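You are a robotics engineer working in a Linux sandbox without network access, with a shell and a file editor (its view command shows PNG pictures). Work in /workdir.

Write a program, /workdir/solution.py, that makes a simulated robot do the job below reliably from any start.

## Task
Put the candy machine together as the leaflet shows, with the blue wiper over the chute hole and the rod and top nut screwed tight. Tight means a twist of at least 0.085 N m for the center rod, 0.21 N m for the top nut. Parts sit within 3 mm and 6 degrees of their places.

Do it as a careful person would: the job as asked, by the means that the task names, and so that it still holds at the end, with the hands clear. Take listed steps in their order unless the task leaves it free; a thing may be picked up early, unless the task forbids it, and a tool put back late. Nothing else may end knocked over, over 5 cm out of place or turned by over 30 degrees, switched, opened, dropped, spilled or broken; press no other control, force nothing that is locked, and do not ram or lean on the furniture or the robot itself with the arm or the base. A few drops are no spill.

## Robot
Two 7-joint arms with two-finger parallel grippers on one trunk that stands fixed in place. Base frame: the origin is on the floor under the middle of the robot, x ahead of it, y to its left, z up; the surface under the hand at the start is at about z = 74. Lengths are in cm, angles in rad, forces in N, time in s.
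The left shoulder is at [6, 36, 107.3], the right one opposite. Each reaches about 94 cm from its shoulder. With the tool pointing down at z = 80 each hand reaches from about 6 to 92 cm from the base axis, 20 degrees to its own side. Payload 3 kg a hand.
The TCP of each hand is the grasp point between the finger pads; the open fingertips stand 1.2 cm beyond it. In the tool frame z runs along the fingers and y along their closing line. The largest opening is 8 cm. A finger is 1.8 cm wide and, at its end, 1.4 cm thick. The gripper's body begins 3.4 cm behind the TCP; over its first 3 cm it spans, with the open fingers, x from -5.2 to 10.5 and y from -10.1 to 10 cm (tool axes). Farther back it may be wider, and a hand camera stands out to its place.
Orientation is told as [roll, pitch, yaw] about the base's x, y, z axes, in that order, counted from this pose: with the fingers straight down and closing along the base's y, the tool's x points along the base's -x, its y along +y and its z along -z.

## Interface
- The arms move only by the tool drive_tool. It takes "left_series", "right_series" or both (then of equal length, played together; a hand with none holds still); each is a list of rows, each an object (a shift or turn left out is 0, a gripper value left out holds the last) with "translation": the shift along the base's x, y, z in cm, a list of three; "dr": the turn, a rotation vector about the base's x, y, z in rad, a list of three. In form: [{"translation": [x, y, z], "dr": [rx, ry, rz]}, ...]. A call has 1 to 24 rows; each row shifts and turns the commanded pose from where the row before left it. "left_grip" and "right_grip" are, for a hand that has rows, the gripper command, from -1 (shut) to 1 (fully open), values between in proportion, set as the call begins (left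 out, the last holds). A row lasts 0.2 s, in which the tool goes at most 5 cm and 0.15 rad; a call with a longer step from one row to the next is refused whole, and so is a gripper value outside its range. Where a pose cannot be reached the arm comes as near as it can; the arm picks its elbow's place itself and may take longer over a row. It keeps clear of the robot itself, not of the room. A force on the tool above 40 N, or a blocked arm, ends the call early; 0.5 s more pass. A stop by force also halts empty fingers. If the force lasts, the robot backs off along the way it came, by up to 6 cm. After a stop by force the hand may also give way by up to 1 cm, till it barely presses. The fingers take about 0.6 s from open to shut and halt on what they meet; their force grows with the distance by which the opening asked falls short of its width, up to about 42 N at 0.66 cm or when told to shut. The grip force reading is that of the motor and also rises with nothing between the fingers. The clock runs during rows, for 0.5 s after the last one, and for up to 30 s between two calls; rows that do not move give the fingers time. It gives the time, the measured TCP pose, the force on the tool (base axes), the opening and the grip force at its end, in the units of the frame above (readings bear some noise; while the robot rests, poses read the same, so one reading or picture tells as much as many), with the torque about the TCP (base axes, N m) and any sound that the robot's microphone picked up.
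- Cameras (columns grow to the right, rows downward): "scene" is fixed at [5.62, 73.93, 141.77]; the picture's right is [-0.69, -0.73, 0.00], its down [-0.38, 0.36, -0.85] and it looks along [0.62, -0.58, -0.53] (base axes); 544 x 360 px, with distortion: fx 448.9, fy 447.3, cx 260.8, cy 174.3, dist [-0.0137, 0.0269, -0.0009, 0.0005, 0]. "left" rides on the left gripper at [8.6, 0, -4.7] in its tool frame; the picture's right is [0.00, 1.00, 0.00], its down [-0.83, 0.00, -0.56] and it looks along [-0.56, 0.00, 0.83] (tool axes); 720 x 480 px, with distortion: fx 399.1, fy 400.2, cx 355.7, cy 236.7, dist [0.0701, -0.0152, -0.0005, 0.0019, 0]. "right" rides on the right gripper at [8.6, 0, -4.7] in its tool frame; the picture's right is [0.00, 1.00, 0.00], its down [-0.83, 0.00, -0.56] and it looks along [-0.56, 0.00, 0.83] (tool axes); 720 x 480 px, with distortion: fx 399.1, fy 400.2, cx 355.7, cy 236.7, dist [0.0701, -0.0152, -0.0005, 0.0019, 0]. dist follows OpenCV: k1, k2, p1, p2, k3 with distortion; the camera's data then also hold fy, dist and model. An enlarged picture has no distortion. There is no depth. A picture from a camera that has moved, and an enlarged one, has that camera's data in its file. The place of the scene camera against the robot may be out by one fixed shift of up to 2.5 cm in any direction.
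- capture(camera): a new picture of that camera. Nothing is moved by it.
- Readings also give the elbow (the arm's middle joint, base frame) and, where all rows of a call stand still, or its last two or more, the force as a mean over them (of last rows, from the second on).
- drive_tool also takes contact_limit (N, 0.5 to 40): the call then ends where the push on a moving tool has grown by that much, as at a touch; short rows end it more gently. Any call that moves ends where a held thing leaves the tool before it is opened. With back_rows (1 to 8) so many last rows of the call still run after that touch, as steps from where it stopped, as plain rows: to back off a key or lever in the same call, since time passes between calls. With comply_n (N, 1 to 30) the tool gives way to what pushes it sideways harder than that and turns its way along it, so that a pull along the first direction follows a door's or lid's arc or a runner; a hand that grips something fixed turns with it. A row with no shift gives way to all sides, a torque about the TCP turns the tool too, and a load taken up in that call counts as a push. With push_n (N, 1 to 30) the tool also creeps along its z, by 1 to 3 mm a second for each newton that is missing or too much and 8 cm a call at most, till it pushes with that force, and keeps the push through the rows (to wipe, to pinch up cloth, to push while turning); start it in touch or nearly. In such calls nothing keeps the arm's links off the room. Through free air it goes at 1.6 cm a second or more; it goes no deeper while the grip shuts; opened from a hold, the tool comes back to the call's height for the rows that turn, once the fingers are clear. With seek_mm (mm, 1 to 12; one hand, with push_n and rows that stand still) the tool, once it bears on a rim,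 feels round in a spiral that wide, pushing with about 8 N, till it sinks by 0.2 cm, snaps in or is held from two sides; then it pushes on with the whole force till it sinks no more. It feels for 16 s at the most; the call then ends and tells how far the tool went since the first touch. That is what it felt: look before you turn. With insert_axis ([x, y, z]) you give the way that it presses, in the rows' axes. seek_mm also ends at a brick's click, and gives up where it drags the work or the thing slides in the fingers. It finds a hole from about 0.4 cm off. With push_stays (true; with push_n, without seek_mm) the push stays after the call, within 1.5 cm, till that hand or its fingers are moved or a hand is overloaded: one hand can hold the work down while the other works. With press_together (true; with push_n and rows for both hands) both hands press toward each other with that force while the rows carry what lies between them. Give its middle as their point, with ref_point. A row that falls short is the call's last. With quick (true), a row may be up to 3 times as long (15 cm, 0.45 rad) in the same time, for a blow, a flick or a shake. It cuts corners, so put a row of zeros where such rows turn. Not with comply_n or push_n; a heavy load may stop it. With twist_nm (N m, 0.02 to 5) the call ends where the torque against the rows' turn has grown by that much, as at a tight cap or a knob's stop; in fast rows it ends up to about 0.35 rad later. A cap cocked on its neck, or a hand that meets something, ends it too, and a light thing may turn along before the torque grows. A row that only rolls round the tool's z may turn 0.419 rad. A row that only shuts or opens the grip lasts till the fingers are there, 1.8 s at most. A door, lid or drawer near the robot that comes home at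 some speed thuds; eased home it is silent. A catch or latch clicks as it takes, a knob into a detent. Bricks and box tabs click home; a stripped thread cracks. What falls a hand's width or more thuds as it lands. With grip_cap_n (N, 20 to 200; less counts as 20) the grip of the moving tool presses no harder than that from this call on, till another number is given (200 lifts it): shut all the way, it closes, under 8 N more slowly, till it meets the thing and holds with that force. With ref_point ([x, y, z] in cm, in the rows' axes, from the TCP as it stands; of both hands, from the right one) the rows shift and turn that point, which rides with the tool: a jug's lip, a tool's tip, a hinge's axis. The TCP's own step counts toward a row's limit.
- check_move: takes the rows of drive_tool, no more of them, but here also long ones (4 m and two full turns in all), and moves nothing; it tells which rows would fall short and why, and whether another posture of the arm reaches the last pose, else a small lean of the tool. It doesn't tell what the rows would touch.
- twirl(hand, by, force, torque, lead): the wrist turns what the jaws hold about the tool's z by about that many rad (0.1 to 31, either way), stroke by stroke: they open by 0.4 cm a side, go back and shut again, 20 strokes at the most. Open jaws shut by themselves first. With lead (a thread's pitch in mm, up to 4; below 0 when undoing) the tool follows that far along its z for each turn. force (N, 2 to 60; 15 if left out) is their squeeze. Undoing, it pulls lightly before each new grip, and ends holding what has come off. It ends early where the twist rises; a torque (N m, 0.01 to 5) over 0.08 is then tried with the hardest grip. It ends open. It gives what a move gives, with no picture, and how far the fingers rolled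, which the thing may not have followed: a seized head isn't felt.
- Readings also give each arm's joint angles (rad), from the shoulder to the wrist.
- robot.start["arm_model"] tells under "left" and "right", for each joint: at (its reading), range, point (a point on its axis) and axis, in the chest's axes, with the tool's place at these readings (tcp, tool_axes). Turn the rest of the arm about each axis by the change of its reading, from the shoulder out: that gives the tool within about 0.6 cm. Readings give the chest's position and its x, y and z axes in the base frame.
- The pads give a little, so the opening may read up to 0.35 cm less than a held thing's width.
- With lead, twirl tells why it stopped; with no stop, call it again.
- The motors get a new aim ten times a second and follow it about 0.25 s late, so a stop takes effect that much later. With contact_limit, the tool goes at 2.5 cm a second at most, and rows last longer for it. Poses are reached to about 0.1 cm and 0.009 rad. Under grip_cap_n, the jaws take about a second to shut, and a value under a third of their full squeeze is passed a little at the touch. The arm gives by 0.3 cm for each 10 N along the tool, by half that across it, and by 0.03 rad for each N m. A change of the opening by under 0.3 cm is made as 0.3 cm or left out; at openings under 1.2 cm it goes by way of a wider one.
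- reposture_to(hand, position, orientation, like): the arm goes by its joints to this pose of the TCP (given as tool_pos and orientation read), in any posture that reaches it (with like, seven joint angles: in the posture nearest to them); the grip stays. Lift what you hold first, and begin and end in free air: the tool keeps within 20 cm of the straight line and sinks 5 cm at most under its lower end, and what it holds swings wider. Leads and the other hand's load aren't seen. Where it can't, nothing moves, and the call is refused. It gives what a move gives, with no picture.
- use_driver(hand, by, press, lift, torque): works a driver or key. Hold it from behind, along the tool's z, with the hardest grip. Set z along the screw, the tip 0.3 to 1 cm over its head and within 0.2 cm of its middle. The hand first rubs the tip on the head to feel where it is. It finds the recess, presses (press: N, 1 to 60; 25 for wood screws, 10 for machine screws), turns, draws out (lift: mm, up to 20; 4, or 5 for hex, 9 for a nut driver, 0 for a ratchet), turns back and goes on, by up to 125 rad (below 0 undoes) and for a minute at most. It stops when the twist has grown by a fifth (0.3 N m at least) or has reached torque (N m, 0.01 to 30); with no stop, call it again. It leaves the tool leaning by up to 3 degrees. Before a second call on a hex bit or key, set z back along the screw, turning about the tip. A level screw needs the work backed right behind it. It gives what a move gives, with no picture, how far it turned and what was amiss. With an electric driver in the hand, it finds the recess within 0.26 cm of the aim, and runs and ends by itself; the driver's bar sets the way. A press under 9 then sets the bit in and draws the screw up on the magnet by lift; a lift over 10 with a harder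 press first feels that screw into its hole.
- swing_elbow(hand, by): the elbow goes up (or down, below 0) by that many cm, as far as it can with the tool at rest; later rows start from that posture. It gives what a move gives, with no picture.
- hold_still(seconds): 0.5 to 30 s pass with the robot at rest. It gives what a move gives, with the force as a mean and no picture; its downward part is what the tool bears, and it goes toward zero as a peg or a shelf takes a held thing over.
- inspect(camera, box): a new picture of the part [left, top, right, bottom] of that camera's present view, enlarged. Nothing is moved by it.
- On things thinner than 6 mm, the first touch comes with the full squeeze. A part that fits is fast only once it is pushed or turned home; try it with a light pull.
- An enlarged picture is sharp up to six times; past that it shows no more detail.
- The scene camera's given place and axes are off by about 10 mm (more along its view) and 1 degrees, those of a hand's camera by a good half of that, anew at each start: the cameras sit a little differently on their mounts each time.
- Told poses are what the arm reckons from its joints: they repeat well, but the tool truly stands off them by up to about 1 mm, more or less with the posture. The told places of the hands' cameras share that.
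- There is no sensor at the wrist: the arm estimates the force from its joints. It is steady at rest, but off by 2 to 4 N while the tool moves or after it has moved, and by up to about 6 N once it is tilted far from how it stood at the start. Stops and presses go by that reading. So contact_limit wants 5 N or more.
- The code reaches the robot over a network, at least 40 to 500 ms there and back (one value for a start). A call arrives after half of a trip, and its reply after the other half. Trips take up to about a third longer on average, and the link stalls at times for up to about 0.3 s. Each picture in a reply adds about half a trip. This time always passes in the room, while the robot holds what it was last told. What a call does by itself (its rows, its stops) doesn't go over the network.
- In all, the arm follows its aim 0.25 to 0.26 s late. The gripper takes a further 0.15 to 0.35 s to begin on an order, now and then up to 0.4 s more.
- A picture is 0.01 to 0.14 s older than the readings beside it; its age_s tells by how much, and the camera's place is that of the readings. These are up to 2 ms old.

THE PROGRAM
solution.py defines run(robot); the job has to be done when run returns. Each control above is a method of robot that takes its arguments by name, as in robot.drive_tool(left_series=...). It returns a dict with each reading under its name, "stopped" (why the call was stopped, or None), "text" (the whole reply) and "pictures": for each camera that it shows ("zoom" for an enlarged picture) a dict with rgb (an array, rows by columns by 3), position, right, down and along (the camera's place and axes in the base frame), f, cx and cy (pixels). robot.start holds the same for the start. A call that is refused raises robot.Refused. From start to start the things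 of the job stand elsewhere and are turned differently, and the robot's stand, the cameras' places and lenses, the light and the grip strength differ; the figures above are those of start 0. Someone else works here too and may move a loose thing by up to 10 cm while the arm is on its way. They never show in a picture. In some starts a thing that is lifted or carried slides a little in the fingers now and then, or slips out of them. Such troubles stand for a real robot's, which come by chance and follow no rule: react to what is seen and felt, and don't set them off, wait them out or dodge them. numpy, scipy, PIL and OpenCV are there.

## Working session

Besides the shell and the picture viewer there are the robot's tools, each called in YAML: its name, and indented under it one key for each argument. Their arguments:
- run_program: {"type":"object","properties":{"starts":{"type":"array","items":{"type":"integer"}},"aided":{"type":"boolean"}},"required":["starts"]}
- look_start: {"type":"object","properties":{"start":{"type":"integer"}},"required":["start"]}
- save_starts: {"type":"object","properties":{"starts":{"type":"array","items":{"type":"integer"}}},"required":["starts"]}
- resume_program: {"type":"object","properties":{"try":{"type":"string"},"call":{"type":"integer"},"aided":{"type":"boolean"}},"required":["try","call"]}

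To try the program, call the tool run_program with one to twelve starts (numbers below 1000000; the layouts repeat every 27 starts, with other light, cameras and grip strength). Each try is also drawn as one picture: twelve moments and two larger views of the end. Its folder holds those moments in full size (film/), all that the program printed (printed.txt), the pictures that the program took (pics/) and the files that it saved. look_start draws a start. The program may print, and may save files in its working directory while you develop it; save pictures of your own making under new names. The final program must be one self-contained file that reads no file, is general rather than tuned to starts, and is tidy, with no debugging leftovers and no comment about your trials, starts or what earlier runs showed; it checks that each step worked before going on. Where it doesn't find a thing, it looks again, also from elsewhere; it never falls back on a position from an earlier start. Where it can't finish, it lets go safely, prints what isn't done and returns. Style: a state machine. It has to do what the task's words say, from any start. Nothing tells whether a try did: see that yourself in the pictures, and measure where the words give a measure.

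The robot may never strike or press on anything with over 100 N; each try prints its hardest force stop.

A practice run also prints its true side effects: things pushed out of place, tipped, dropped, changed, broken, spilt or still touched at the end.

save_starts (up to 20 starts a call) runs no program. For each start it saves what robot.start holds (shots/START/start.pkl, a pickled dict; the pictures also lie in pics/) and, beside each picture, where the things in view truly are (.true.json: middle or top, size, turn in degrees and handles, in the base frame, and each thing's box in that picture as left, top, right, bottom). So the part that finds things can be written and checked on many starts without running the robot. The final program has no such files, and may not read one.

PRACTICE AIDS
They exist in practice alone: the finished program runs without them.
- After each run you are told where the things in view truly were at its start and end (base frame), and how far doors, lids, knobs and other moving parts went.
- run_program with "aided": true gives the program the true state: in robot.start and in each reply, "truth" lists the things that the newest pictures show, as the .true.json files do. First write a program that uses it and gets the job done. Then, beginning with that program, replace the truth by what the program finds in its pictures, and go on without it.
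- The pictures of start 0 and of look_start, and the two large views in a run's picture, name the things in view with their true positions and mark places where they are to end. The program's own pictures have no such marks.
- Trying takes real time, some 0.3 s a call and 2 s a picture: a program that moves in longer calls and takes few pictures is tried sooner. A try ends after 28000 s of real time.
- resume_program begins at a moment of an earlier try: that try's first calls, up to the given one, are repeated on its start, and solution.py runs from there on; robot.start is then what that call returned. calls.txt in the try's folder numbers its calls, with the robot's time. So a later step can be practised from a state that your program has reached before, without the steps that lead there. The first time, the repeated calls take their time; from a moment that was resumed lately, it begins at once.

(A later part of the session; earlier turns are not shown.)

```bash
cd /workdir; cat exp/common.py exp/full.py tools/sumlog.py tools/build.sh tools/resume.sh tools/dev.py; ls exp tools
```

```text
import pickle, time, functools, traceback, base64, zlib
np.set_printoptions(precision=3,suppress=True,linewidth=200)
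_n=[0]; LOG=open('log.txt','w'); _depth=[0]; _room=[None]; _calls=[0]; _now=[0.0]; STATE=None
def log(*a): print(*a,file=LOG,flush=True)
class Counting:
    def __init__(s,robot): s._r=robot; s.start=robot.start; s.Refused=robot.Refused
    def __getattr__(s,k):
        f=getattr(s._r,k)
        def w(**a):
            _calls[0]+=1
            try: r=f(**a)
            except s.Refused as e: log('    REFUSED',k,e); raise
            _now[0]=r.get('t',_now[0])
            snd=[l for l in r['text'].split('\n') if 'sound' in l.lower() or 'heard' in l.lower()]
            if snd: log('    SOUND',snd)
            return r
        return w
def keep(name,view,items=(),gamma=0.7):
    im=(255*(view.rgb[:,:,::-1]/255.)**gamma).astype(np.uint8).copy()
    for k,(shape,T) in enumerate(items):
        for u,v in view.project(apply(T,view.sight(shape,T).points)): cv2.circle(im,(int(u*16),int(v*16)),20,[(0,255,0),(255,0,255),(255,255,0),(0,255,255)][k%4],-1,cv2.LINE_AA,4)
    cv2.imwrite(f'k{view.n:03d}_{name}.jpg',im)
def show(T): return f"{T[:3,3].round(3)} lean {np.degrees(lean_of(T)):.1f}@{np.degrees(bearing(T[:3,2])):.0f} yaw {np.degrees(bearing(T[:3,0])):.1f}"
def _name(shape):
    if isinstance(shape,list): shape=shape[-1]
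    if shape is MACHINE: return 'machine'
    if shape is FITTED_ROD: return 'fittedrod'
    for p in _room[0].parts:
        if p.shape is shape: return p.name
    return 'other'
def _vdump(v): return dict(png=cv2.imencode('.png',v.rgb)[1],f=v.f,cx=v.centre[0],cy=v.centre[1],camera=v.camera,**v.info)
def _vload(d,room):
    d=dict(d,rgb=cv2.imdecode(d['png'],1)); sh={p.name:p.shape for p in room.parts}; sh['machine']=MACHINE
    v=View(d,d['camera'],[(fingers_shape(d['width']),d['tool'])]+[(sh[k],T) for k,T in d['screens']])
    v.info={k:d[k] for k in ('wide','tool','width','side','screens','machine','poses','point','n')}; v.n=d['n']
    if d['wide']: v.filled=cv2.morphologyEx((v.rgb.sum(-1)>0).astype(np.float32),cv2.MORPH_CLOSE,np.ones((5,5),np.uint8))
    return v
_look=Hand.look
def look(self,point=None,size=None,screens=()):
    v=_look(self,point,size,screens); _n[0]+=1; v.n=_n[0]
    v.info=dict(wide=point is None,tool=self.measured,width=self.width,side=self.side,n=v.n,
        screens=[(_name(s),T) for s,T in screens],machine=_room[0].machine,poses={p.name:p.pose for p in _room[0].parts},point=point)
    pickle.dump(_vdump(v),open(f'v{v.n:03d}.pkl','wb'))
    return v
Hand.look=look
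def _fitlog(fn,isrec=False):
    @functools.wraps(fn)
    def w(*a,**k):
        _depth[0]+=1; t=time.process_time()
        try: fit=fn(*a,**k)
        finally: _depth[0]-=1
        if _depth[0]==0:
            shapes,guess,views=(a[1].shape,None,a[3]) if isrec else a[:3]
            if hasattr(views[0],'n'):
                d='' if guess is None or np.ndim(guess)!=2 else f'd {(fit.pose-guess)[:3,3].round(3)} r {np.degrees(turn_of(fit.pose@inverse(guess))).round(1)}'
                log(f'  {fn.__name__} {_name(shapes)} v{[v.n for v in views]} s={fit.support:.2f} {show(fit.pose)} {d} ({time.process_time()-t:.1f}s)')
                pickle.dump(dict(name=_name(shapes),fn=fn.__name__,guess=a[2] if isrec else guess,fit=fit.pose,support=fit.support,views=[v.n for v in views]),open(f'f{views[-1].n:03d}_{fn.__name__}.pkl','wb'))
                for s,v in paired(shapes,views): keep(_name(s),v,[(s,fit.pose)])
        return fit
    return w
refine=_fitlog(refine); search=_fitlog(search); recognise=_fitlog(recognise,True); _ras=recognise_at_seat
def recognise_at_seat(room,part,views): return _fitlog(lambda r,p,x,v:_ras(r,p,v),True)(room,part,None,views)
search_among=_fitlog(search_among)
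_drive=Hand.drive; _own=Hand.own_move
def _state(h): return f"c{_calls[0]} t={h.reply['t']:.0f} at {h.measured[:3,3].round(2)} w={h.width:.2f} g={h.reply[h.side+'_grip_force']:.0f} F={h.force.round(1)} M={h.torque.round(2)}"
def drive(self,path,**k):
    r=_drive(self,path,**k)
    extra=[l for l in self.reply['text'].split('\n') if l and not l.startswith(('left','right','chest','t:','stopped'))]
    log(f'    {self.side[0]} drive{len(path)} {" ".join(f"{a}={b}" for a,b in k.items())} {_state(self)} off {(self.measured-path[-1])[:3,3].round(2)}',('STOP '+r if r else '')[:160].replace('the force on the tool changed by as much as was asked','TOUCH').split('; the commanded')[0],extra or '') if len(path) else 0
    return r
def own_move(self,control,**k):
    r=_own(self,control,**k); log(f'    {self.side[0]} {control} {k} {_state(self)} stopped={r["stopped"]} |',[l for l in r['text'].split('\n') if not l.startswith(('left','right','chest','t:'))]); return r
Hand.drive=drive; Hand.own_move=own_move
def _steplog(cls,name):
    fn=getattr(cls,name)
    def w(self,*a,**k):
        log(' >',name,*[x.name for x in a if isinstance(x,Part)])
        r=fn(self,*a,**k)
        if name=='sight_seated': log('  SEAT',a[1].name,np.round(self.room.seat_error(a[1]),3))
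        return r
    setattr(cls,name,w)
for _c in (Crew,Worker):
    for _m in list(vars(_c)):
        if callable(vars(_c)[_m]) and _m not in ('__init__','other','free_hands','wide_view','home','park','go','go_to_best','face','put_machine','close_views','sight_load','sight_machine','tool_over','clasp','stroke','look_at_machine'): _steplog(_c,_m)
_stroke=Worker.stroke
def stroke(self,hand,part,path,**k):
    r=_stroke(self,hand,part,path,**k); log(f'  TWIST {part.name} {len(path)-1} {r:.2f}'); return r
Worker.stroke=stroke
_go=Crew.go
def go(self,hand,target):
    r=_go(self,hand,target); ly=lean_and_yaw(target)
    log(f'    {hand.side[0]} go {r} {target[:3,3].round(1)} lean {np.degrees(norm(ly[0])):.0f} yaw {np.degrees(ly[1]):.0f} off {norm((hand.measured-target)[:3,3]):.2f} swing {np.degrees(hand.elbow_swing()):.0f} j={hand.joints.round(1)}'); return r
Crew.go=go
_cal=Hand.calibrate
def calibrate(self):
    s=_cal(self); log('  cal',self.side,round(s,2),self.mount[:3,3]); return s
Hand.calibrate=calibrate
def _plain(x,job):
    if isinstance(x,Part): return ('@part',x.name)
    if isinstance(x,Hand): return ('@hand',x.side)
    if isinstance(x,View): return ('@view',x.n)
    if isinstance(x,Solid): return ('@solid',vars(x))
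    if isinstance(x,State): return ('@state',x.name)
    if isinstance(x,Counter): return ('@counter',[(_plain(k,job),v) for k,v in x.items()])
    if isinstance(x,Option): return ('@option',[_plain(y,job) for y in x])
    if type(x) in (list,tuple): return type(x)(_plain(y,job) for y in x)
    return x
def _rich(x,job,views):
    if type(x) is tuple and x and isinstance(x[0],str) and x[0].startswith('@'):
        k,v=x
        if k=='@part': return job.room.part(v)
        if k=='@hand': return job.worker.hands[v=='right']
        if k=='@view': return _vload(views[v],job.room)
        if k=='@state': return State[v]
        if k=='@counter': return Counter({_rich(a,job,views):b for a,b in v})
        if k=='@option': return Option(*[_rich(y,job,views) for y in v])
        if k=='@solid': s=Solid.__new__(Solid); vars(s).update(v); return s
    if type(x) in (list,tuple): return type(x)(_rich(y,job,views) for y in x)
    return x
_SKIP=('robot','worker','room','hands','parts','reply','shape','patch','grip','thread','under','drums','stops','gate','name','turns')
def _objs(job): return [job,job.worker,job.room,*job.worker.hands,*job.room.parts]
def save_state(job,state):
    S=dict(state=state,calls=_calls[0],n=_n[0],objs=[{k:_plain(v,job) for k,v in vars(o).items() if k not in _SKIP} for o in _objs(job)],views=[v.n for v in job.worker.overview])
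    pickle.dump(S,open(f's{_calls[0]:04d}_{state.lower()}_{job.part.name if job.part else ""}.state','wb'))
def _statelog(name):
    fn=getattr(Job,name)
    def w(self):
        _room[0]=self.room; save_state(self,name.upper())
        log(f'== {name.upper()} {self.part.name if self.part else ""} call {_calls[0]} t={_now[0]:.0f}')
        try: return fn(self)
        except (Trouble,self.robot.Refused) as e: log('!! TROUBLE',e); raise
        except Exception: log(traceback.format_exc()); raise
    setattr(Job,name,w)
for _s in State:
    if _s is not State.END: _statelog(_s.name.lower())
def resume(robot):
    r=robot.hold_still(seconds=0.5)
    S=min(pickle.loads(zlib.decompress(base64.b64decode(STATE))),key=lambda S:sum(norm(o['measured'][:3,3]-r[o['side']+'_tool_pos']) for o in S['objs'][3:5]))
    robot.start=S['start']; job=Job(robot); _room[0]=job.room
    for o,d in zip(_objs(job),S['objs']): vars(o).update({k:_rich(v,job,S['views']) for k,v in d.items()})
    _calls[0]=S['calls']+1; _n[0]=S['n']
    for h in job.worker.hands: h.note(r)
    return job,State[S['state']]
def run(robot):
    robot=Counting(robot)
    if STATE is None:
        s=robot.start; pickle.dump({k:v for k,v in s.items() if k not in('pictures','truth')}|dict(pictures={c:{k:v for k,v in p.items() if k!='rgb'} for c,p in s['pictures'].items()}),open('start.state','wb'))
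        Job(robot).run()
    else:
        job,state=resume(robot); pickle.dump(robot.start,open('start.state','wb')); job.run(state)
    log('END t',_now[0],'calls',_calls[0])
import sys,re,glob
for run in sorted(glob.glob(f'/workdir/runs/{sys.argv[1]}_*'),key=lambda r:int(r.split('start')[-1])):
    n=int(run.split('start')[-1]); out=[]; tw=[]
    try: L=open(run+'/log.txt').read().split('\n')
    except FileNotFoundError: print(n,'no log'); continue
    st=''; seats=[]; sw=0; odd=[]
    for l in L:
        if l.startswith('=='): st=' '.join(l.split()[1:5]).replace(' call ','@')
        if l.startswith('!!') or 'SOUND' in l or 'REFUSED' in l or 'Traceback' in l: out.append(f'   [{st}] {l.strip()[:150]}')
        if 'STOP' in l and 'TOUCH' not in l and 'torque grew' not in l: out.append(f'   [{st}] '+l[l.index('STOP'):][:120])
        if l.startswith(('== BRING','== FIND','== SET')): odd.append(st)
        if l.startswith('  SEAT'): v=[float(x) for x in l.split('[')[1].strip(']').split()]; seats.append(f'{l.split()[1][:3]} {v[0]:.2f}/{v[1]:.2f}/{v[2]*57.3:.0f}')
        if l.startswith('  TWIST'):
            _,p,k,t=l.split()
            if not tw or tw[-1][0]!=p: tw.append([p])
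            tw[-1].append(('|' if k!='1' else '')+str(round(float(t)*100)))
        m=re.search(r'swing (\d+) j',l)
        if m: sw=max(sw,int(m[1]))
    print(f'{n} (L{n%27})',[l for l in L if l.startswith('END')],'swing',sw,' '.join(odd[:6]))
    if 's' in sys.argv[2:]: print('   ',' '.join(seats))
    if 't' in sys.argv[2:]:
        for t in tw: print('   ',' '.join(t))
    print('\n'.join(out[:8])) if out else 0
#!/bin/bash
# build.sh [experiment.py] : solution.py from src (without z_*.py if an experiment is given)
cd /workdir
if [ -n "$1" ]; then cat $(ls src/*.py) exp/common.py "$1" > solution.py; else cat src/*.py > solution.py; fi
python -m py_compile solution.py && wc -l solution.py
#!/bin/bash
# resume.sh exp/X.py runs/R/sNNNN_x.state ... : solution.py that goes on from that state (the one whose hand poses match)
cd /workdir; tools/build.sh $1; shift
python - "$@" >> solution.py <<'PY'
import pickle,sys,os,zlib,base64,glob
A=[]
for f in sys.argv[1:]:
    d=os.path.dirname(f); S=pickle.load(open(f,'rb')); S['start']=pickle.load(open(d+'/start.state','rb'))
    def find(n):
        c=[d+f'/v{n:03d}.pkl']+sorted(glob.glob(f'runs/*_{d.split("_")[-1]}/v{n:03d}.pkl'))[::-1]
        return pickle.load(open(next(x for x in c if os.path.exists(x)),'rb'))
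    S['views']={n:find(n) for n in S['views']}; A.append(S); print(d,'resume call',S['calls'],file=sys.stderr)
print("STATE='%s'"%base64.b64encode(zlib.compress(pickle.dumps(A))).decode())
PY
ls -la solution.py
import glob, pickle, sys, time
sys.path.insert(0,'/workdir/tools')
for _f in sorted(glob.glob('/workdir/src/*.py')): exec(compile(open(_f).read(),_f,'exec'))
from sheet import sheet
np.set_printoptions(precision=3,suppress=True,linewidth=200)
def load(f): return pickle.load(open(f,'rb'))
def draw(view,items,gamma=0.7):
    im=(255*(view.rgb[:,:,::-1]/255.)**gamma).astype(np.uint8).copy()
    for k,(shape,T) in enumerate(items):
        for u,v in view.project(apply(T,view.sight(shape,T).points)): cv2.circle(im,(int(u*16),int(v*16)),22,[(0,255,0),(255,0,255),(255,255,0),(0,255,255)][k%4],-1,cv2.LINE_AA,4)
    return im
def shapefit(make,p0,groups,reaches=(0.3,0.15,0.08,0.05,0.04),fixed=(),slack=(0.1,0.002),poseprior=(1,1,1,1,1,1),verbose=True):
    """groups: list of [T, [views], (extra args)]; each view gets its own small slack"""
    names=[k for k in p0 if k not in fixed]; p=dict(p0)
    Ts=[g[0].copy() for g in groups]; V=[(gi,v) for gi,g in enumerate(groups) for v in g[1]]
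    D=[np.zeros(6) for _ in V]
    from scipy.spatial import cKDTree
    for reach in reaches:
        mk=lambda q,v:(make(q,v.width) if hasattr(v,'width') and make.__code__.co_argcount>1 else make(q))
        M=[]; cache={}
        for vi,(gi,v) in enumerate(V):
            key=getattr(v,'width',0) if make.__code__.co_argcount>1 else 0
            if key not in cache: cache[key]=(mk(p,v),[mk({**p,k:p[k]+1e-4},v) for k in names])
            sh,ds=cache[key]
            T=nudged(Ts[gi],D[vi],sh.middle); s=v.sight(sh,T)
            if not len(s.points): continue
            eye=apply(inverse(T),v.eye); allp=sh.edges(eye)[0]; idx=cKDTree(allp).query(s.points)[1]
            dP=[]
            for d in ds:
                q=d.edges(eye)[0]
                dP.append((q[idx]-allp[idx])/1e-4 if len(q)==len(allp) else (q[cKDTree(q).query(s.points)[1]]-s.points)/1e-4*0)
            W=apply(T,s.points); px,n=picture_normals(v,W,s.tangents@T[:3,:3].T)
            span=max(3,reach*v.scale(apply(T,sh.middle))); off,st=v.edges_near(px,n,span)
            sl=np.stack([((v.project(W+1e-3*d)-px)*n).sum(1) for d in np.eye(3)],1)/1e-3
            Jp=np.c_[sl,np.cross(W-apply(T,sh.middle),sl)]
            J=np.zeros((len(W),len(names)+6*len(Ts)+6*len(V)))
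            for i in range(len(names)): J[:,i]=(dP[i]@T[:3,:3].T*sl).sum(1)
            o=len(names); J[:,o+6*gi:o+6*gi+6]=Jp; o+=6*len(Ts); J[:,o+6*vi:o+6*vi+6]=Jp
            M.append((J,off,st,span))
        x=np.zeros(M[0][0].shape[1])
        pr=np.r_[np.full(len(names),1/0.3),np.tile(1/np.array(poseprior,float),len(Ts)),np.tile(np.r_[[1/slack[0]]*3,[1/slack[1]]*3]*3,len(V))]
        x0=np.r_[np.zeros(len(x)-6*len(V)),-np.concatenate(D)]
        for w in (0.7,0.5,0.35,0.25,0.18,0.18):
            A=[np.diag(pr)];b=[pr*x0]
            for J,off,st,span in M:
                g=off-(J@x)[:,None]; ww=st/(1+(g/(w*span))**2)**2; k=np.arange(len(g)),ww.argmax(1); ww=np.sqrt(ww[k])/(w*span)
                A.append(J*ww[:,None]); b.append(off[k]*ww)
            A=np.concatenate(A); x=np.linalg.lstsq(A,np.concatenate(b),rcond=None)[0]
        for i,k in enumerate(names): p[k]+=x[i]
        o=len(names)
        for gi in range(len(Ts)): Ts[gi]=nudged(Ts[gi],x[o+6*gi:o+6*gi+6],sh.middle)
        o+=6*len(Ts)
        for vi in range(len(V)): D[vi]=D[vi]+x[o+6*vi:o+6*vi+6]
    sd=np.sqrt(np.diag(np.linalg.inv(A.T@A)))
    if verbose: print(' '.join(f'{k}={p[k]:.3f}({sd[i]:.3f})' for i,k in enumerate(names)))
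    return p,Ts,[(v,mk(p,v),nudged(Ts[gi],D[vi],sh.middle)) for vi,(gi,v) in enumerate(V)],np.array(D)
MOUNT0=NOMINAL_MOUNT
from truth import truth
NAMES=dict(gear='drive gear',wheel='portion wheel',wiper='wiper',rod='center rod',globe='globe',lid='globe lid',nut='top nut',dish='catch dish')
class FakeRobot:
    def __init__(s,n): s.start=load(f'/workdir/shots/{n}/start.pkl')
def true_room(n):
    T=truth(n); room=Room()
    b=T.get('candy machine base',dict(centre=[70.8,5.2,80.5],yaw=-90)); yaw=rad(b['yaw']-90)
    room.machine=pose(np.r_[b['centre'][:2],74]-3.2*heading(yaw))@spin(yaw)
    room.frame=room.machine
    L=T.get('candy machine leaflet'); y=apply(inverse(room.machine),L['centre'])[1] if L else 0; room.bounds=(-31,22,-55,65)
    room.put_leaflet(room.machine@pose([-10.9,y,0]),21.3 if L else 24)
    for p in room.parts:
        t=T[NAMES[p.name]]; p.pose=pose(np.array(t['centre'])-p.shape.middle)@spin(rad(t['yaw']))
        if p.name=='wiper': p.pose=p.pose@spin(-np.pi/2)@pose([-1.55,0,0])
    return room
def sview(f):
    d=load(f); v=View(d,d['camera'],[(fingers_shape(d['width']),d['tool']),(MACHINE,d['machine'])]); v.d=d
    v.filled=cv2.morphologyEx((v.rgb.sum(-1)>0).astype(np.float32),cv2.MORPH_CLOSE,np.ones((5,5),np.uint8)); return v
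def vload(run,n):
    d=load(f'{run}/v{n:03d}.pkl'); d['rgb']=cv2.imdecode(d['png'],1); room=Room(); sh={p.name:p.shape for p in room.parts}; sh['machine']=MACHINE
    v=View(d,d['camera'],[(fingers_shape(d['width']),d['tool'])]+[(sh[k],T) for k,T in d['screens']]); v.d=d
    if d['wide']: v.filled=cv2.morphologyEx((v.rgb.sum(-1)>0).astype(np.float32),cv2.MORPH_CLOSE,np.ones((5,5),np.uint8))
    return v
def show(T): return f"{T[:3,3].round(3)} lean {np.degrees(lean_of(T)):.1f}@{np.degrees(bearing(T[:3,2])):.0f} yaw {np.degrees(bearing(T[:3,0])):.1f}"
def state_crew(f,n):
    """offline Worker from a saved state; n = layout for the start's data"""
    S=load(f); c=Worker(FakeRobot(n)); room=c.room
    for k,h in enumerate(c.hands): h.mount=S['mounts'][k]; h.shoulder=S['shoulder'][k]; h.pose=h.measured=c.home(h)
    room.machine=S['machine']; room.frame=S.get('frame',S['machine']); room.bounds=S['bounds']
    room.leaflet=[block(T,*np.c_[-half,half].ravel()) for T,half in S['leaflet']]
    for p in room.parts: p.pose,p.placed,p.seat=S['parts'][p.name]
    for h,(name,hold) in zip(c.hands,S.get('loads',[(None,None)]*2)): h.load=name and room.part(name); h.hold=hold
    return c
def job_at(f):
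    """offline Job from a state file of the new common.py"""
    import os, types
    src=open('/workdir/exp/common.py').read(); g=globals()
    if '_rich' not in g:
        for name in ('_vload','_rich','_objs'):
            import re
            m=re.search(r'^def %s\(.*?(?=^\S)'%name,src,re.S|re.M); exec(m.group(0),g)
    d=os.path.dirname(f); S=load(f); R=types.SimpleNamespace(start=load(d+'/start.state'),Refused=KeyError); job=Job(R)
    def find(n): return load(next(x for x in [d+f'/v{n:03d}.pkl']+sorted(glob.glob(f'/workdir/runs/*_{d.split("_")[-1]}/v{n:03d}.pkl'))[::-1] if os.path.exists(x)))
    views={n:find(n) for n in S['views']}
    for o,dd in zip(_objs(job),S['objs']): vars(o).update({k:_rich(v,job,views) for k,v in dd.items()})
    return job
exp:
common.py
common_old.py
e1.py
e10.py
e11.py
e2.py
e3.py
e4.py
e5.py
e6.py
e7.py
e8.py
e9.py
full.py
full2.py

tools:
ba0.py
bench_rec.py
build.sh
cal.pkl
col.py
dev.py
ed.py
fing.py
fing2.py
fing3.py
geo1.py
geo2.py
geo3.py
lib0.py
py
resume.sh
sheet.py
sumlog.py
truth.py
```

```bash
cd /workdir; cat src/c_vision.py; python tools/sumlog.py 022 s t
```

```text
# ---------------------------------------------------------------- fitting shapes to pictures

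Fit = namedtuple('Fit', 'pose support')
Sight = namedtuple('Sight', 'points tangents')


class View:
    """A picture without distortion, its camera's pose, and what may stand in the way."""
    DIRECTIONS = 8

    def __init__(self, picture, camera, screens=()):
        rgb = picture['rgb']
        self.filled = np.ones(rgb.shape[:2], np.float32)
        self.f, self.centre = picture['f'], np.array([picture['cx'], picture['cy']])
        if 'dist' in picture:
            lens = np.array([[self.f, 0, picture['cx']], [0, picture['fy'], picture['cy']], [0, 0, 1]])
            ideal = lens.copy()
            ideal[1, 1] = self.f
            rgb, self.filled = (cv2.undistort(layer, lens, np.array(picture['dist']), None, ideal)
                                for layer in (rgb, self.filled))
        self.rgb = rgb
        self.size = np.array(rgb.shape[1::-1])
        self.camera, self.eye = camera, camera[:3, 3]
        self.screens = list(screens)
        self._blurred, self._fields = {}, {}

    def project(self, points):
        local = (points - self.eye) @ self.camera[:3, :3]
        return self.f * local[..., :2] / np.maximum(local[..., 2:], 0.5) + self.centre

    def rays(self, pixels):
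        xy = (np.asarray(pixels, float) - self.centre) / self.f
        return unit(np.concatenate([xy, np.ones_like(xy[..., :1])], -1) @ self.camera[:3, :3].T)

    def at_height(self, pixels, z):
        rays = self.rays(pixels)
        return self.eye + rays * (z - self.eye[2]) / np.minimum(rays[..., 2:], -1e-3)

    def scale(self, point):
        """Pixels per cm at a point."""
        return self.f / max((point - self.eye) @ self.camera[:3, 2], 2.0)

    def contains(self, pixels, margin=4):
        return ((pixels > margin) & (pixels < self.size - 1 - margin)).all(-1)

    def free(self, hulls=()):
        """1 where the picture shows the room; 0 on the fingers, on the hulls and beyond its border."""
        free = (self.filled > 0.99).astype(np.float32)
        fingers = [apply(place, corners) for shape, place in self.screens[:1] for corners in shape.blocks]
        for corners in [*fingers, *hulls]:
            cv2.fillConvexPoly(free, cv2.convexHull(self.project(corners).astype(np.int32)), 0)
        return cv2.erode(free, np.ones((7, 7), np.uint8), borderValue=0)

    @cached_property
    def tones(self):
        """Redness, blueness and brightness as logarithms, against those of the wood in the picture."""
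        red, green, blue = np.moveaxis(np.log(cv2.GaussianBlur(self.rgb.astype(np.float32), (0, 0), 0.8) + 4), -1, 0)
        tones = np.stack([red - green, blue - green, green], -1)
        sample = tones[::6, ::6][self.free()[::6, ::6] > 0]
        yellowness = sample[:, 0].clip(max=0.3) - sample[:, 1]
        return tones - np.median(sample[yellowness > np.percentile(yellowness, 80) - 0.2], 0)

    def blurred(self, sigma):
        """The picture on a tone scale that favours dark areas, and its gradient noise."""
        step = max(0, round(2 * np.log2(sigma / 0.8)))
        if step not in self._blurred:
            tones = np.log(self.rgb.astype(np.float32) + 24)
            tones = cv2.GaussianBlur(tones, (0, 0), 0.8 * 2 ** (step / 2))
            noise = np.median(norm(tones[1::3, ::3][:100] - tones[::3, ::3][:100], axis=-1))
            self._blurred[step] = tones, noise + 2e-4
        return self._blurred[step]

    def edge_field(self, slack):
        """For each direction and place, how clear an edge lies within slack pixels."""
        step = max(0, round(np.log2(slack / 1.5)))
        if step not in self._fields:
            shrink = 2 ** max(0, step - 1)
            tones, noise = self.blurred(max(1.1, 0.5 * shrink))
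            gx, gy = (cv2.Sobel(tones, cv2.CV_32F, *d) / 8 for d in ((1, 0), (0, 1)))
            xx, yy, xy = (gx * gx).sum(-1), (gy * gy).sum(-1), (gx * gy).sum(-1)
            layers = []
            for a in np.arange(self.DIRECTIONS) * np.pi / self.DIRECTIONS:
                c, s = np.cos(a), np.sin(a)
                across = np.sqrt(abs(s * s * xx + c * c * yy - 2 * c * s * xy))
                along = np.sqrt(abs(c * c * xx + s * s * yy + 2 * c * s * xy))
                edge = np.maximum(across - 1.2 * along - noise, 0).astype(np.float32)
                edge = cv2.dilate(edge / (edge + 5 * noise), np.ones((shrink + 1,) * 2, np.uint8))
                edge = cv2.GaussianBlur(edge[::shrink, ::shrink], (0, 0), 1.2 if step else 0.7)
                layers.append(edge - 0.5 * cv2.blur(edge, (15, 15)))
            self._fields[step] = np.stack(layers), shrink
        return self._fields[step]

    def sight(self, shape, T):
        """The edge points of a shape at pose T that this view should show."""
        eye = apply(inverse(T), self.eye)
        points, tangents, smooth = shape.edges(eye)
        world = apply(T, points)
        seen = self.contains(self.project(world))
        seen &= norm(np.cross(unit(points - eye), tangents), axis=1) > 0.25
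        outward = unit(points * [1, 1, 0]) * np.where(smooth, 0.06, 0.0)[:, None]
        seen[seen] = ~shape.hides((points + outward)[seen], eye, 0.12)
        for other, place in self.screens:
            into = inverse(place)
            seen[seen] = ~other.hides(apply(into, world[seen]), apply(into, self.eye), 0.05)
        return Sight(points[seen], tangents[seen])

    def edges_near(self, pixels, normals, reach):
        """Offsets and strengths of the three best edges across each point."""
        step = max(0.5, reach / 9)
        tones, noise = self.blurred(max(0.8, 0.9 * step))
        offsets = np.arange(-11, 12) * step
        tangents = normals[:, ::-1] * [1, -1]
        lines = []
        for side in (-1.5, 0, 1.5):
            at = pixels[:, None] + offsets[:, None] * normals[:, None] + side * max(step, 1) * tangents[:, None]
            lines.append(cv2.remap(tones, at.astype(np.float32), None, cv2.INTER_CUBIC, None, cv2.BORDER_REPLICATE))
        mean = sum(lines) / 3
        slope = norm(mean[:, 2:] - mean[:, :-2], axis=-1) / (2 * step)
        sideways = norm(lines[2] - lines[0], axis=-1)[:, 2:-2] / (3 * max(step, 1))
        before, here, after = slope[:, :-2], slope[:, 1:-1], slope[:, 2:]
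        peak = (here > before) & (here >= after) & (here > 1.8 * noise) & (sideways < 0.6 * here)
        place = offsets[2:-2] + step * 0.5 * (before - after) / np.minimum(before - 2 * here + after, -1e-9)
        strength = np.where(peak, here / (here + 8 * noise), 0)
        best = np.argsort(-strength, 1)[:, :3]
        return np.take_along_axis(place, best, 1), np.take_along_axis(strength, best, 1)


def picture_normals(view, points, tangents):
    pixels = view.project(points)
    return pixels, unit(view.project(points + 0.01 * tangents) - pixels)[:, ::-1] * [1, -1]


def nudged(T, steps, pivot):
    """Poses moved by steps (shift, then rotation vector) about a point of their own."""
    T = np.broadcast_to(T, steps.shape[:-1] + (4, 4))
    moved = T.copy()
    moved[..., :3, :3] = turn(steps[..., 3:]) @ T[..., :3, :3]
    moved[..., :3, 3] += steps[..., :3] + (T[..., :3, :3] - moved[..., :3, :3]) @ pivot
    return moved


def paired(shapes, views):
    """Each view with its shape; shapes is one for all views, or a list."""
    return list(zip(shapes if isinstance(shapes, list) else itertools.repeat(shapes), views))


def support(shapes, T, views, tolerance=0.04):
    """The share of the edges that should show at this pose and do."""
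    found = []
    for shape, view in paired(shapes, views):
        sight = view.sight(shape, T)
        if len(sight.points):
            pixels, normals = picture_normals(view, apply(T, sight.points), sight.tangents @ T[:3, :3].T)
            limit = max(1.0, tolerance * view.scale(apply(T, shape.middle)))
            offsets, strengths = view.edges_near(pixels, normals, 3 * limit)
            found.append((np.minimum(2.5 * strengths, 1) * np.exp(-0.5 * (offsets / limit) ** 2)).max(1))
    return float(np.concatenate(found).sum() / (sum(map(len, found)) + 8)) / shape.clarity if found else 0.0


def refine(shapes, T, views, reaches=(0.3, 0.15, 0.08), spread=(2, 2, 2, 1, 1, 1), axes=np.eye(3), anchor=None):
    """Moves a pose till its edges lie on those in the views.

    spread tells how far the shifts along the axes and the turns about them may
    plausibly stray from the anchor pose.
    """
    anchor = T if anchor is None else anchor
    stiffness = np.kron(np.eye(2), axes.T) / np.maximum(spread, 1e-4)[:, None]
    for reach in reaches:
        matches = []
        for shape, view in paired(shapes, views):
            sight = view.sight(shape, T)
            if len(sight.points):
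                pixels, normals = picture_normals(view, apply(T, sight.points), sight.tangents @ T[:3, :3].T)
                span = max(3.0, reach * view.scale(apply(T, shape.middle)))
                matches.append((view, sight.points, pixels, normals, span, *view.edges_near(pixels, normals, span)))
        for width in (0.7, 0.5, 0.35, 0.25, 0.18):
            pivot = apply(T, shape.middle)
            rows = [stiffness]
            errors = [stiffness @ np.r_[apply(anchor, shape.middle) - pivot, turn_of(anchor @ inverse(T))]]
            for view, points, pixels, normals, span, offsets, strengths in matches:
                world = apply(T, points)
                now = view.project(world)
                gaps = offsets - ((now - pixels) * normals).sum(1, keepdims=True)
                weights = strengths / (1 + (gaps / (width * span)) ** 2) ** 2
                pick = np.arange(len(gaps)), weights.argmax(1)
                weight = np.sqrt(weights[pick]) / (width * span)
                slope = np.stack([((view.project(world + 1e-3 * d) - now) * normals).sum(1) for d in np.eye(3)], 1) / 1e-3
                rows.append(np.c_[slope, np.cross(world - pivot, slope)] * weight[:, None])
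                errors.append(gaps[pick] * weight)
            step = np.linalg.lstsq(np.concatenate(rows), np.concatenate(errors), rcond=None)[0]
            T = nudged(T, step, shape.middle)
    return Fit(T, support(shapes, T, views))


def likeness(shape, poses, sights, slack):
    """A quick, blurred measure of edge support for many poses at once."""
    total, count = np.zeros(len(poses)), 8
    for view, sight in sights:
        field, shrink = view.edge_field(slack * view.scale(apply(poses[0], shape.middle)))
        keep = np.linspace(0, len(sight.points) - 1, min(len(sight.points), 130)).astype(int)
        rotations = poses[:, :3, :3].transpose(0, 2, 1)
        world = sight.points[keep] @ rotations + poses[:, None, :3, 3]
        pixels = view.project(world)
        ahead = view.project(world + 0.02 * sight.tangents[keep] @ rotations) - pixels
        layer = np.round(np.arctan2(ahead[..., 1], ahead[..., 0]) * len(field) / np.pi).astype(int) % len(field)
        u, v = np.moveaxis(np.clip(np.round(pixels / shrink), 0, np.array(field.shape[:0:-1]) - 1).astype(int), -1, 0)
        total += (field[layer, v, u] * view.contains(pixels)).sum(1)
        count += len(keep)
    return total / count


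def scatter(shape, guess, spread, samples, axes):
    """Poses within a spread of shifts and turns; the last turn is about the shape's own axis."""
    steps = np.random.default_rng(0).uniform(-1, 1, (samples, 6)) * spread
    steps[0] = 0
    poses = nudged(guess, steps * [1, 1, 1, 1, 1, 0] @ np.kron(np.eye(2), axes.T), shape.middle)
    poses[:, :3, :3] = poses[:, :3, :3] @ turn(steps[:, 5:] * UP)
    return poses


def search(shape, guess, views, spread, samples=2500, keep=3, grain=1.0, axes=np.eye(3)):
    """The best fit within about the given spread of a guessed pose."""
    chance = np.random.default_rng(0)
    spread = np.array(spread, float)
    poses = scatter(shape, guess, spread, samples, axes)
    sights = [(view, view.sight(shape, guess)) for view in views]
    lever = np.array([1, 1, 1] + [1 / shape.radius] * 3)
    for slack in grain * np.array([0.35, 0.2, 0.1]):
        leaders = distinct(shape, poses, likeness(shape, poses, sights, slack), 12, 1.5 * slack)
        steps = chance.normal(size=(len(leaders), 90, 6)) * np.minimum(0.6 * slack * lever, spread / 2)
        steps[:, 0] = 0
        poses = nudged(np.repeat(leaders, 90, 0), steps.reshape(-1, 6) @ np.kron(np.eye(2), axes.T), shape.middle)
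    leaders = distinct(shape, poses, likeness(shape, poses, sights, 0.08 * grain), keep, 0.25 * grain)
    reaches = grain * np.array([0.3, 0.15, 0.08])
    return best_fit(refine(shape, T, views, reaches, spread, axes) for T in leaders)


def search_among(shape, guesses, views, spread, samples=2500):
    """The best fit round the likeliest of several guesses."""
    def promise(guess):
        sights = [(view, view.sight(shape, guess)) for view in views]
        return likeness(shape, scatter(shape, guess, np.array(spread), 700, np.eye(3)), sights, 0.35).max()

    likeliest = sorted(guesses, key=promise)[-3:] if len(guesses) > 3 else guesses
    return best_fit(search(shape, guess, views, spread, samples, 2) for guess in likeliest)


def best_fit(fits):
    return max(fits, key=lambda fit: fit.support)


def unless_better(fit, rival, margin=0.06):
    return rival if rival.support > fit.support + margin else fit


def distinct(shape, poses, scores, count, apart):
    """The best poses that differ from one another by more than apart (cm, at the rim)."""
    marks = (poses[:, :3] @ np.array([[0, 0, shape.radius], [0, 0, 0], [0, shape.height, 0], [1, 1, 1]]))
    marks[:, :, 2] *= shape.keyed
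    chosen, scores = [], scores.copy()
    while len(chosen) < count and np.isfinite(scores.max()):
        chosen.append(scores.argmax())
        scores[norm(marks - marks[chosen[-1]], axis=1).max(1) < apart] = -np.inf
    return poses[chosen]


27 (L0) ['END t 998.3 calls 632'] swing 28 FIND gear@156 BRING_OUT nut@527 FIND nut@558 BRING_OUT nut@589 SET_DOWN nut@605
    gea 0.07/0.00/0 whe 0.08/-0.01/1 wip 0.04/-0.00/0 rod 0.01/0.71/0 rod 0.02/0.01/0
    rod |-1 |-2 |-2 |3 |-1 |-1 |2 |2 |1 |-13 |-1 1 -3 4 13 |-16 13 26 24 23 |16 15 18 22 14 |-14 20 -1 28 21 |20 19 18 11 7 |9 27 13 4 13 |20 24 17 14 6
   [PICK gear@126] !! TROUBLE the gear slipped out of the fingers
   [SCREW rod@336] STOP stopped in row 6 (left hand): the held thing left the tool 
   [BRING_OUT nut@527] !! TROUBLE the hand touched something on its way to the nut
   [SET_DOWN nut@605] SOUND ['heard: thud']
   [SET_DOWN nut@605] !! TROUBLE the nut slipped out of the fingers
   [RECOVER nut@608] SOUND ['heard: thud, thud']
   [RECOVER nut@608] STOP stopped in row 12 (right hand): the arm was blocked (forearm on something outside) ['the right forearm leant on som
   [RECOVER nut@608] !! TROUBLE the right hand was stopped on its way: stopped in row 12 (right hand): the arm was blocked (forearm on something outside); the commanded po
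28 (L1) ['END t 1672.2 calls 856'] swing 17 FIND wheel@182
    gea 0.01/-0.00/0 whe 0.04/0.01/0 wip 0.04/0.01/0 rod 0.03/0.69/0 rod 0.03/0.04/0 glo 0.20/-0.23/3 lid 0.03/0.00/0 nut 0.01/0.60/0 nut 0.02/0.02/0 dis 0.06/0.02/0
    rod |0 |-7 |-4 |-2 |-3 |-3 |-2 |2 |-2 |0 |-1 0 -2 1 4 |-11 26 14 25 20 |-13 16 9 30 18 |6 15 26 37 21 |15 27 13 30 36 |19 26 24 32 25 |-10 21 22 30 29
    nut |4 |2 |0 |2 |0 |1 |-1 |-2 |-6 |0 |-4 2 0 2 3 |29 -11 26 21 8 |9 -1 30 22 14 |4 1 22 29 14 |9 -5 21 20 17 |-12 -6 17 30 21 |-4 2 16 29 18
   [PICK wheel@166] !! TROUBLE the wheel is no longer where it was
29 (L2) ['END t 1506.1 calls 947'] swing 17 FIND wiper@232 BRING_OUT nut@550 SET_DOWN nut@585
    gea 0.07/-0.03/0 whe 0.06/0.01/0 wip 0.02/-0.01/0 rod 0.02/0.69/0 rod 0.02/-0.01/0 glo 0.04/0.06/0 lid 0.01/0.00/0 nut 0.05/0.63/0 nut 0.04/0.07/0 dis 0.08/0.05/0
    rod |-8 |-14 |24 |-5 |5 |-8 |10 |-7 |-3 |-1 |-1 -1 -3 0 6 |-9 27 27 37 33 |-19 11 31 51 24 |-18 18 34 39 31 |-13 22 37 36 16 |-5 17 30 41 33 |-6 19 33 38 30 |27 30 13 32 24 |-1 5 17 47 36
    nut |-2 |3 |2 |-2 |2 |3 |7 |-2 |-3 |1 |-6 -3 0 1 16 |-1 26 22 24 21 |-4 -5 17 24 11 |-6 8 1 30 13 |8 5 -5 26 16 |2 10 4 31 25
   [PICK wiper@211] !! TROUBLE the wiper is no longer where it was
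   [FINISH dish@943] STOP stopped in row 15 (right hand): the arm was blocked ['the right forearm leant on something, up to 24 N', 'stops so 
30 (L3) ['END t 284.8 calls 210'] swing 24 
    
   [SURVEY@26 t=25] !! TROUBLE no way leads to the next place
   [SURVEY@134 t=187] STOP stopped in row 18 (right hand): the arm was blocked ['the right forearm leant on something, up to 35 N', 'stops so 
   [SURVEY@134 t=187] !! TROUBLE the right hand was stopped on its way: stopped in row 18 (right hand): the arm was blocked; the commanded pose is now the measured one
   [SURVEY@136 t=192] STOP stopped in row 2 (right hand): the arm was blocked (forearm on something outside) ['the right forearm leant on some
   [SURVEY@136 t=192] !! TROUBLE the right hand was stopped on its way: stopped in row 2 (right hand): the arm was blocked (forearm on something outside); the commanded pos
   [SURVEY@154 t=217] STOP stopped in row 3 (right hand): the arm was blocked ['the right forearm leant on something, up to 32 N', 'hardest pr
   [SURVEY@154 t=217] !! TROUBLE the right hand was stopped on its way: stopped in row 3 (right hand): the arm was blocked; the commanded pose is now the measured one
   [SURVEY@172 t=240] STOP stopped in row 3 (right hand): the arm was blocked ['the right forearm leant on something, up to 64 N', 'hardest pr
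31 (L4) ['END t 1399.6 calls 920'] swing 20 BRING_OUT gear@126 SET_DOWN gear@140
    gea 0.05/0.02/1 whe 0.04/-0.03/0 wip 0.03/-0.01/0 rod 0.00/0.59/0 rod 0.06/0.11/0 glo 0.22/-0.07/2 lid 0.04/0.03/0 nut 0.01/0.66/0 nut 0.02/0.10/0 dis 0.12/0.11/0
    rod |-3 |-2 |0 |-3 |0 |2 |0 |6 |1 |1 -1 2 -1 -2 |6 31 26 17 39 |-2 30 30 19 38 |-4 42 30 28 46 |-2 40 33 16 42 |-3 46 29 28 36 |-2 51 31 26 37 |-4 38 39 24 36 |-6 51 41 15 32 |-2 43 38 18 31
    nut |2 |0 |1 |0 |-2 |3 |2 |-3 |1 |2 |3 4 -2 -10 3 |-5 24 6 -3 19 |-8 7 2 26 24 |-6 40 39 28 31 |1 17 6 -3 26 |9 18 2 2 28 |22 28 16 2 -3 |9 32 23 10 2
33 (L6) ['END t 2159.7 calls 1273'] swing 26 FIND rod@528 FIND rod@595
    gea 0.07/0.01/1 whe 0.06/0.00/1 wip 0.02/-0.04/1 rod 0.01/0.59/0 rod 0.05/0.08/0 glo 0.10/-0.20/0 lid 0.02/-0.04/0 nut 0.01/0.64/0 nut 0.04/0.05/0 dis 0.12/0.06/0
    rod |1 |-13 |-2 |3 |2 |0 |-1 |-5 |-8 |-8 |2 |9 |14 |-20 |2 |-1 |14 |-4 |3 0 -1 -2 19 |-11 -1 4 9 9 |17 11 37 4 28 |-6 8 6 31 7 |10 19 5 15 11 |-6 32 -3 24 11 |13 -2 12 -20 19 |-16 12 8 0 37 |24 20 |27 |-9 8 33 33 21 |-2 3 |10 17 10 34 25 |-7 21 12 24 37 |15 31 8 28 30 |0 22 16 41 28 |1 14 5 37 29 |-6 22 25 38 24 |-20 44 23 22 27 |19 23 17 30 27 |-1 24 15 28 29 |17 27 5 37 27 |21 17 -2 32 34
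    nut |-5 |7 |8 |13 |15 |-4 |-12 |4 |0 |1 |0 |-2 |1 |5 |9 |3 |0 |-11 |-2 -4 -3 3 0 |-7 5 1 -2 6 |-10 31 35 20 21 |-11 9 18 35 43 |-31 -5 42 29 23 |-12 20 41 46 39 |-4 24 11 18 38 |1 23 13 11 34 |6 22 19 -4 34 |2 24 11 9 30 |7 31 24 4 17 |1 22 18 11 46
   [SCREW rod@286] STOP it fell short 
   [SCREW rod@286] REFUSED drive_tool row 1 steps farther than a row can; nothing moved
   [SCREW rod@286] !! TROUBLE row 1 steps farther than a row can; nothing moved
   [RECOVER rod@516] STOP it fell short 
   [SCREW rod@538] STOP stopped in row 8 (right hand): the held thing left the tool 
   [SCREW rod@538] STOP stopped in row 1 (right hand): the held thing left the tool 
   [SCREW rod@538] !! TROUBLE the fingers missed the rod
35 (L8) ['END t 634.5 calls 520'] swing 25 FIND gear@192 FIND gear@258 FIND gear@328 FIND gear@396 FIND gear@464
    
   [FIT gear@140] STOP stopped in row 2 (right hand): it sank and bears again, or is held from two sides ['the right tool went since the f
   [FIT gear@140] !! TROUBLE the gear does not go down into its seat
   [FIT gear@174] SOUND ['heard: thud']
   [FIT gear@174] !! TROUBLE the gear slipped out of the fingers
   [FIND gear@192] !! TROUBLE the gear is nowhere to be seen
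   [FIND gear@258] !! TROUBLE the gear is nowhere to be seen
   [FIND gear@328] !! TROUBLE the gear is nowhere to be seen
   [FIND gear@396] !! TROUBLE the gear is nowhere to be seen
40 (L13) ['END t 1542.7 calls 921'] swing 34 FIND gear@145 FIND globe@562
    gea 0.04/-0.01/0 whe 0.11/0.00/1 wip 0.05/-0.00/0 rod 0.27/0.65/2 rod 0.03/0.03/0 glo 0.31/-0.08/3 lid 0.05/-0.01/0 nut 0.06/0.62/0 nut 0.02/0.06/0 dis 0.07/0.05/0
    rod |6 |4 |-4 |-14 |-2 |-2 |0 |-2 |2 |-8 |5 -2 -3 9 8 |13 14 8 16 28 |-11 13 10 21 30 |4 17 18 17 22 |7 10 -8 18 18 |5 21 3 14 12
    nut |7 |3 |2 |0 |-2 |2 |-4 |0 |-3 |0 -3 0 -2 -4 |1 8 8 7 9 |-15 15 1 39 40 |5 28 11 7 36 |5 26 16 7 23 |25 32 18 2 -6 |9 26 24 29 7 |5 36 20 14 4 |2 32 33 9 8
   [PICK gear@126] STOP stopped in row 14 (right hand): the arm was blocked (forearm on something outside) ['the right forearm leant on som
   [PICK gear@126] !! TROUBLE the right hand was stopped on its way: stopped in row 14 (right hand): the arm was blocked (forearm on something outside); the commanded po
   [RECOVER gear@129] STOP stopped in row 2 (right hand): the arm was blocked ['the right forearm leant on something, up to 59 N', 'hardest pr
   [RECOVER gear@129] !! TROUBLE the right hand was stopped on its way: stopped in row 2 (right hand): the arm was blocked; the commanded pose is now the measured one
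   [CHECK globe@546] !! TROUBLE the globe is 0.31 cm beside its seat, -0.08 cm above it and 3 degrees off
43 (L16) ['END t 2546.3 calls 1701'] swing 23 FIND wiper@245 FIND rod@517 FIND rod@626 FIND rod@746 SET_DOWN dish@1450 SET_DOWN dish@1552
    gea 0.07/-0.00/0 whe 0.12/-0.01/0 wip 0.01/-0.03/1 rod 0.01/0.58/0 rod 0.14/-0.05/1 glo 0.19/-0.04/4 lid 0.04/-0.04/0 nut 0.02/0.58/0 nut 0.03/0.04/0
    rod |-3 |-8 |1 |10 |2 |4 |-7 |6 |8 |13 |-1 |-2 |-8 |8 2 0 0 0 |1 5 16 68 30 |5 21 31 32 25 |-7 24 17 25 37 |-7 24 19 45 26 |5 17 |-3 15 35 30 25 |-9 14 42 37 11 |-4 9 21 12 13 |-7 27 9 18 1 |-9 36 42 35 23 |-8 27 29 16 8 |-1 7 13 20 22 |-9 17 1 2 -10 |9 1 21 5 -6 |3 39 27 20 37 |-2 19 12 15 26 |4 18 13 7 33 |-4 55 34 19 28 |-11 29 24 8 27 |11 20 24 23 4 |-15 24 30 12 25 |38 12 39 18 20 |-9 22 34 44 11 |-3 16 39 44 19 |-1 37 54 32 11
    nut |1 |-1 |1 |-2 |-2 |0 |-2 |2 |1 |11 |-2 |-22 |-3 |-2 |3 |-3 |-2 |7 |14 -3 -1 -2 -1 |2 -1 0 1 6 |-9 11 4 14 17 |-9 7 3 19 27 |5 24 39 17 27 |3 30 14 5 6 |4 46 16 4 3 |1 26 18 3 -1 |6 33 20 11 1 |3 28 20 11 1 |2 29 16 29 5
   [FIT wiper@229] SOUND ['heard: thud']
   [FIT wiper@229] !! TROUBLE the wiper slipped out of the fingers
   [SCREW rod@346] STOP stopped in row 18 (left hand): the held thing left the tool 
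   [SCREW rod@346] STOP it fell short 
   [SCREW rod@346] REFUSED drive_tool row 1 steps farther than a row can; nothing moved
   [SCREW rod@346] !! TROUBLE row 1 steps farther than a row can; nothing moved
   [SCREW rod@527] STOP stopped in row 18 (left hand): the held thing left the tool 
   [SCREW rod@527] STOP it fell short 
46 (L19) ['END t 1411.1 calls 828'] swing 17 
    gea 0.02/-0.01/1 whe 0.04/-0.03/0 wip 0.03/-0.01/1 rod 0.04/0.67/0 rod 0.07/0.10/0 glo 0.06/-0.04/0 lid 0.03/0.02/0 nut 0.01/0.65/0 nut 0.03/0.06/0 dis 0.12/0.08/0
    rod |-5 |-1 |13 |1 |1 |-5 |1 |0 |0 |-1 |-1 -2 1 6 8 |18 37 18 11 24 |2 31 34 20 13 |-9 29 23 22 11 |-11 33 24 18 13 |-6 35 19 17 8 |12 -2 6 21 1
    nut |1 |3 |0 |-2 |-3 |-2 |1 |-1 |-3 |-1 |3 -2 -1 6 -2 |-2 -1 7 35 24 |6 16 -4 23 25 |16 13 4 0 37 |11 16 10 -7 36 |14 28 5 -2 29 |7 27 10 1 32
49 (L22) ['END t 1364.8 calls 726'] swing 22 BRING_OUT nut@549 FIND nut@568 FIND nut@595 FIND nut@624 FIND nut@653 FIND nut@680
    gea 0.09/-0.01/0 whe 0.04/0.01/0 wip 0.06/-0.01/0 rod 0.03/0.75/0 rod 0.07/0.04/1
    rod |0 |1 |7 |-1 |6 |8 |0 |-9 |-2 |12 |-27 |-29 |-4 |5 |13 |16 |14 |3 |18 -2 1 0 -2 |2 -1 -9 4 18 |8 -2 5 4 45 |35 23 2 -3 5 |18 -1 10 21 14 |15 18 13 6 15 |-14 7 28 -8 14 |-19 16 23 5 9 |36 55 12 6 14 |14 36 7 8 10
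   [BRING_OUT nut@549] !! TROUBLE the nut is no longer where it was
   [FIND nut@568] !! TROUBLE no way leads to the next place
   [FIND nut@595] !! TROUBLE no way leads to the next place
   [FIND nut@624] !! TROUBLE no way leads to the next place
   [FIND nut@653] !! TROUBLE no way leads to the next place
   [FIND nut@680] !! TROUBLE no way leads to the next place
   [FIND nut@709] !! TROUBLE no way leads to the next place
53 (L26) ['END t 1609.2 calls 1006'] swing 24 FIND rod@444
    gea 0.06/-0.00/0 whe 0.01/-0.01/1 wip 0.02/-0.03/1 rod 0.02/0.65/0 rod 0.04/0.07/0 glo 0.02/-0.07/0 lid 0.04/0.02/0 nut 0.03/0.61/0 nut 0.06/0.06/0 dis 0.10/0.05/0
    rod |5 |-1 |1 |1 |-4 |-1 |-2 |1 |-1 |-9 |2 -1 -2 5 8 |22 15 13 24 22 |20 25 15 11 28 |7 20 16 5 4 |-12 |-8 12 30 21 25 |-15 21 27 27 5 |-15 15 38 26 23 |8 18 26 26 24 |20 20 27 28 24 |-11 20 26 17 27 |11 25 12 21 26 |-11 17 7 31 16 |19 24 6 35 27
    nut |-2 |5 |-2 |2 |-10 |0 |-1 |6 |1 |1 -1 1 0 -2 |-2 2 3 6 14 |0 6 -9 39 20 |5 8 -2 23 25 |8 16 4 15 35 |4 18 6 -9 34 |15 17 3 -8 38 |8 13 9 -13 29
   [SCREW rod@294] STOP stopped in row 21 (left hand): the held thing left the tool 
   [SCREW rod@294] STOP it fell short 
   [SCREW rod@294] STOP stopped in row 5 (left hand): the held thing left the tool 
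   [SCREW rod@294] !! TROUBLE the fingers missed the rod
   [FINISH dish@1004] STOP stopped in row 18 (right hand): the arm was blocked ['the right forearm leant on something, up to 23 N', 'stops so 
```

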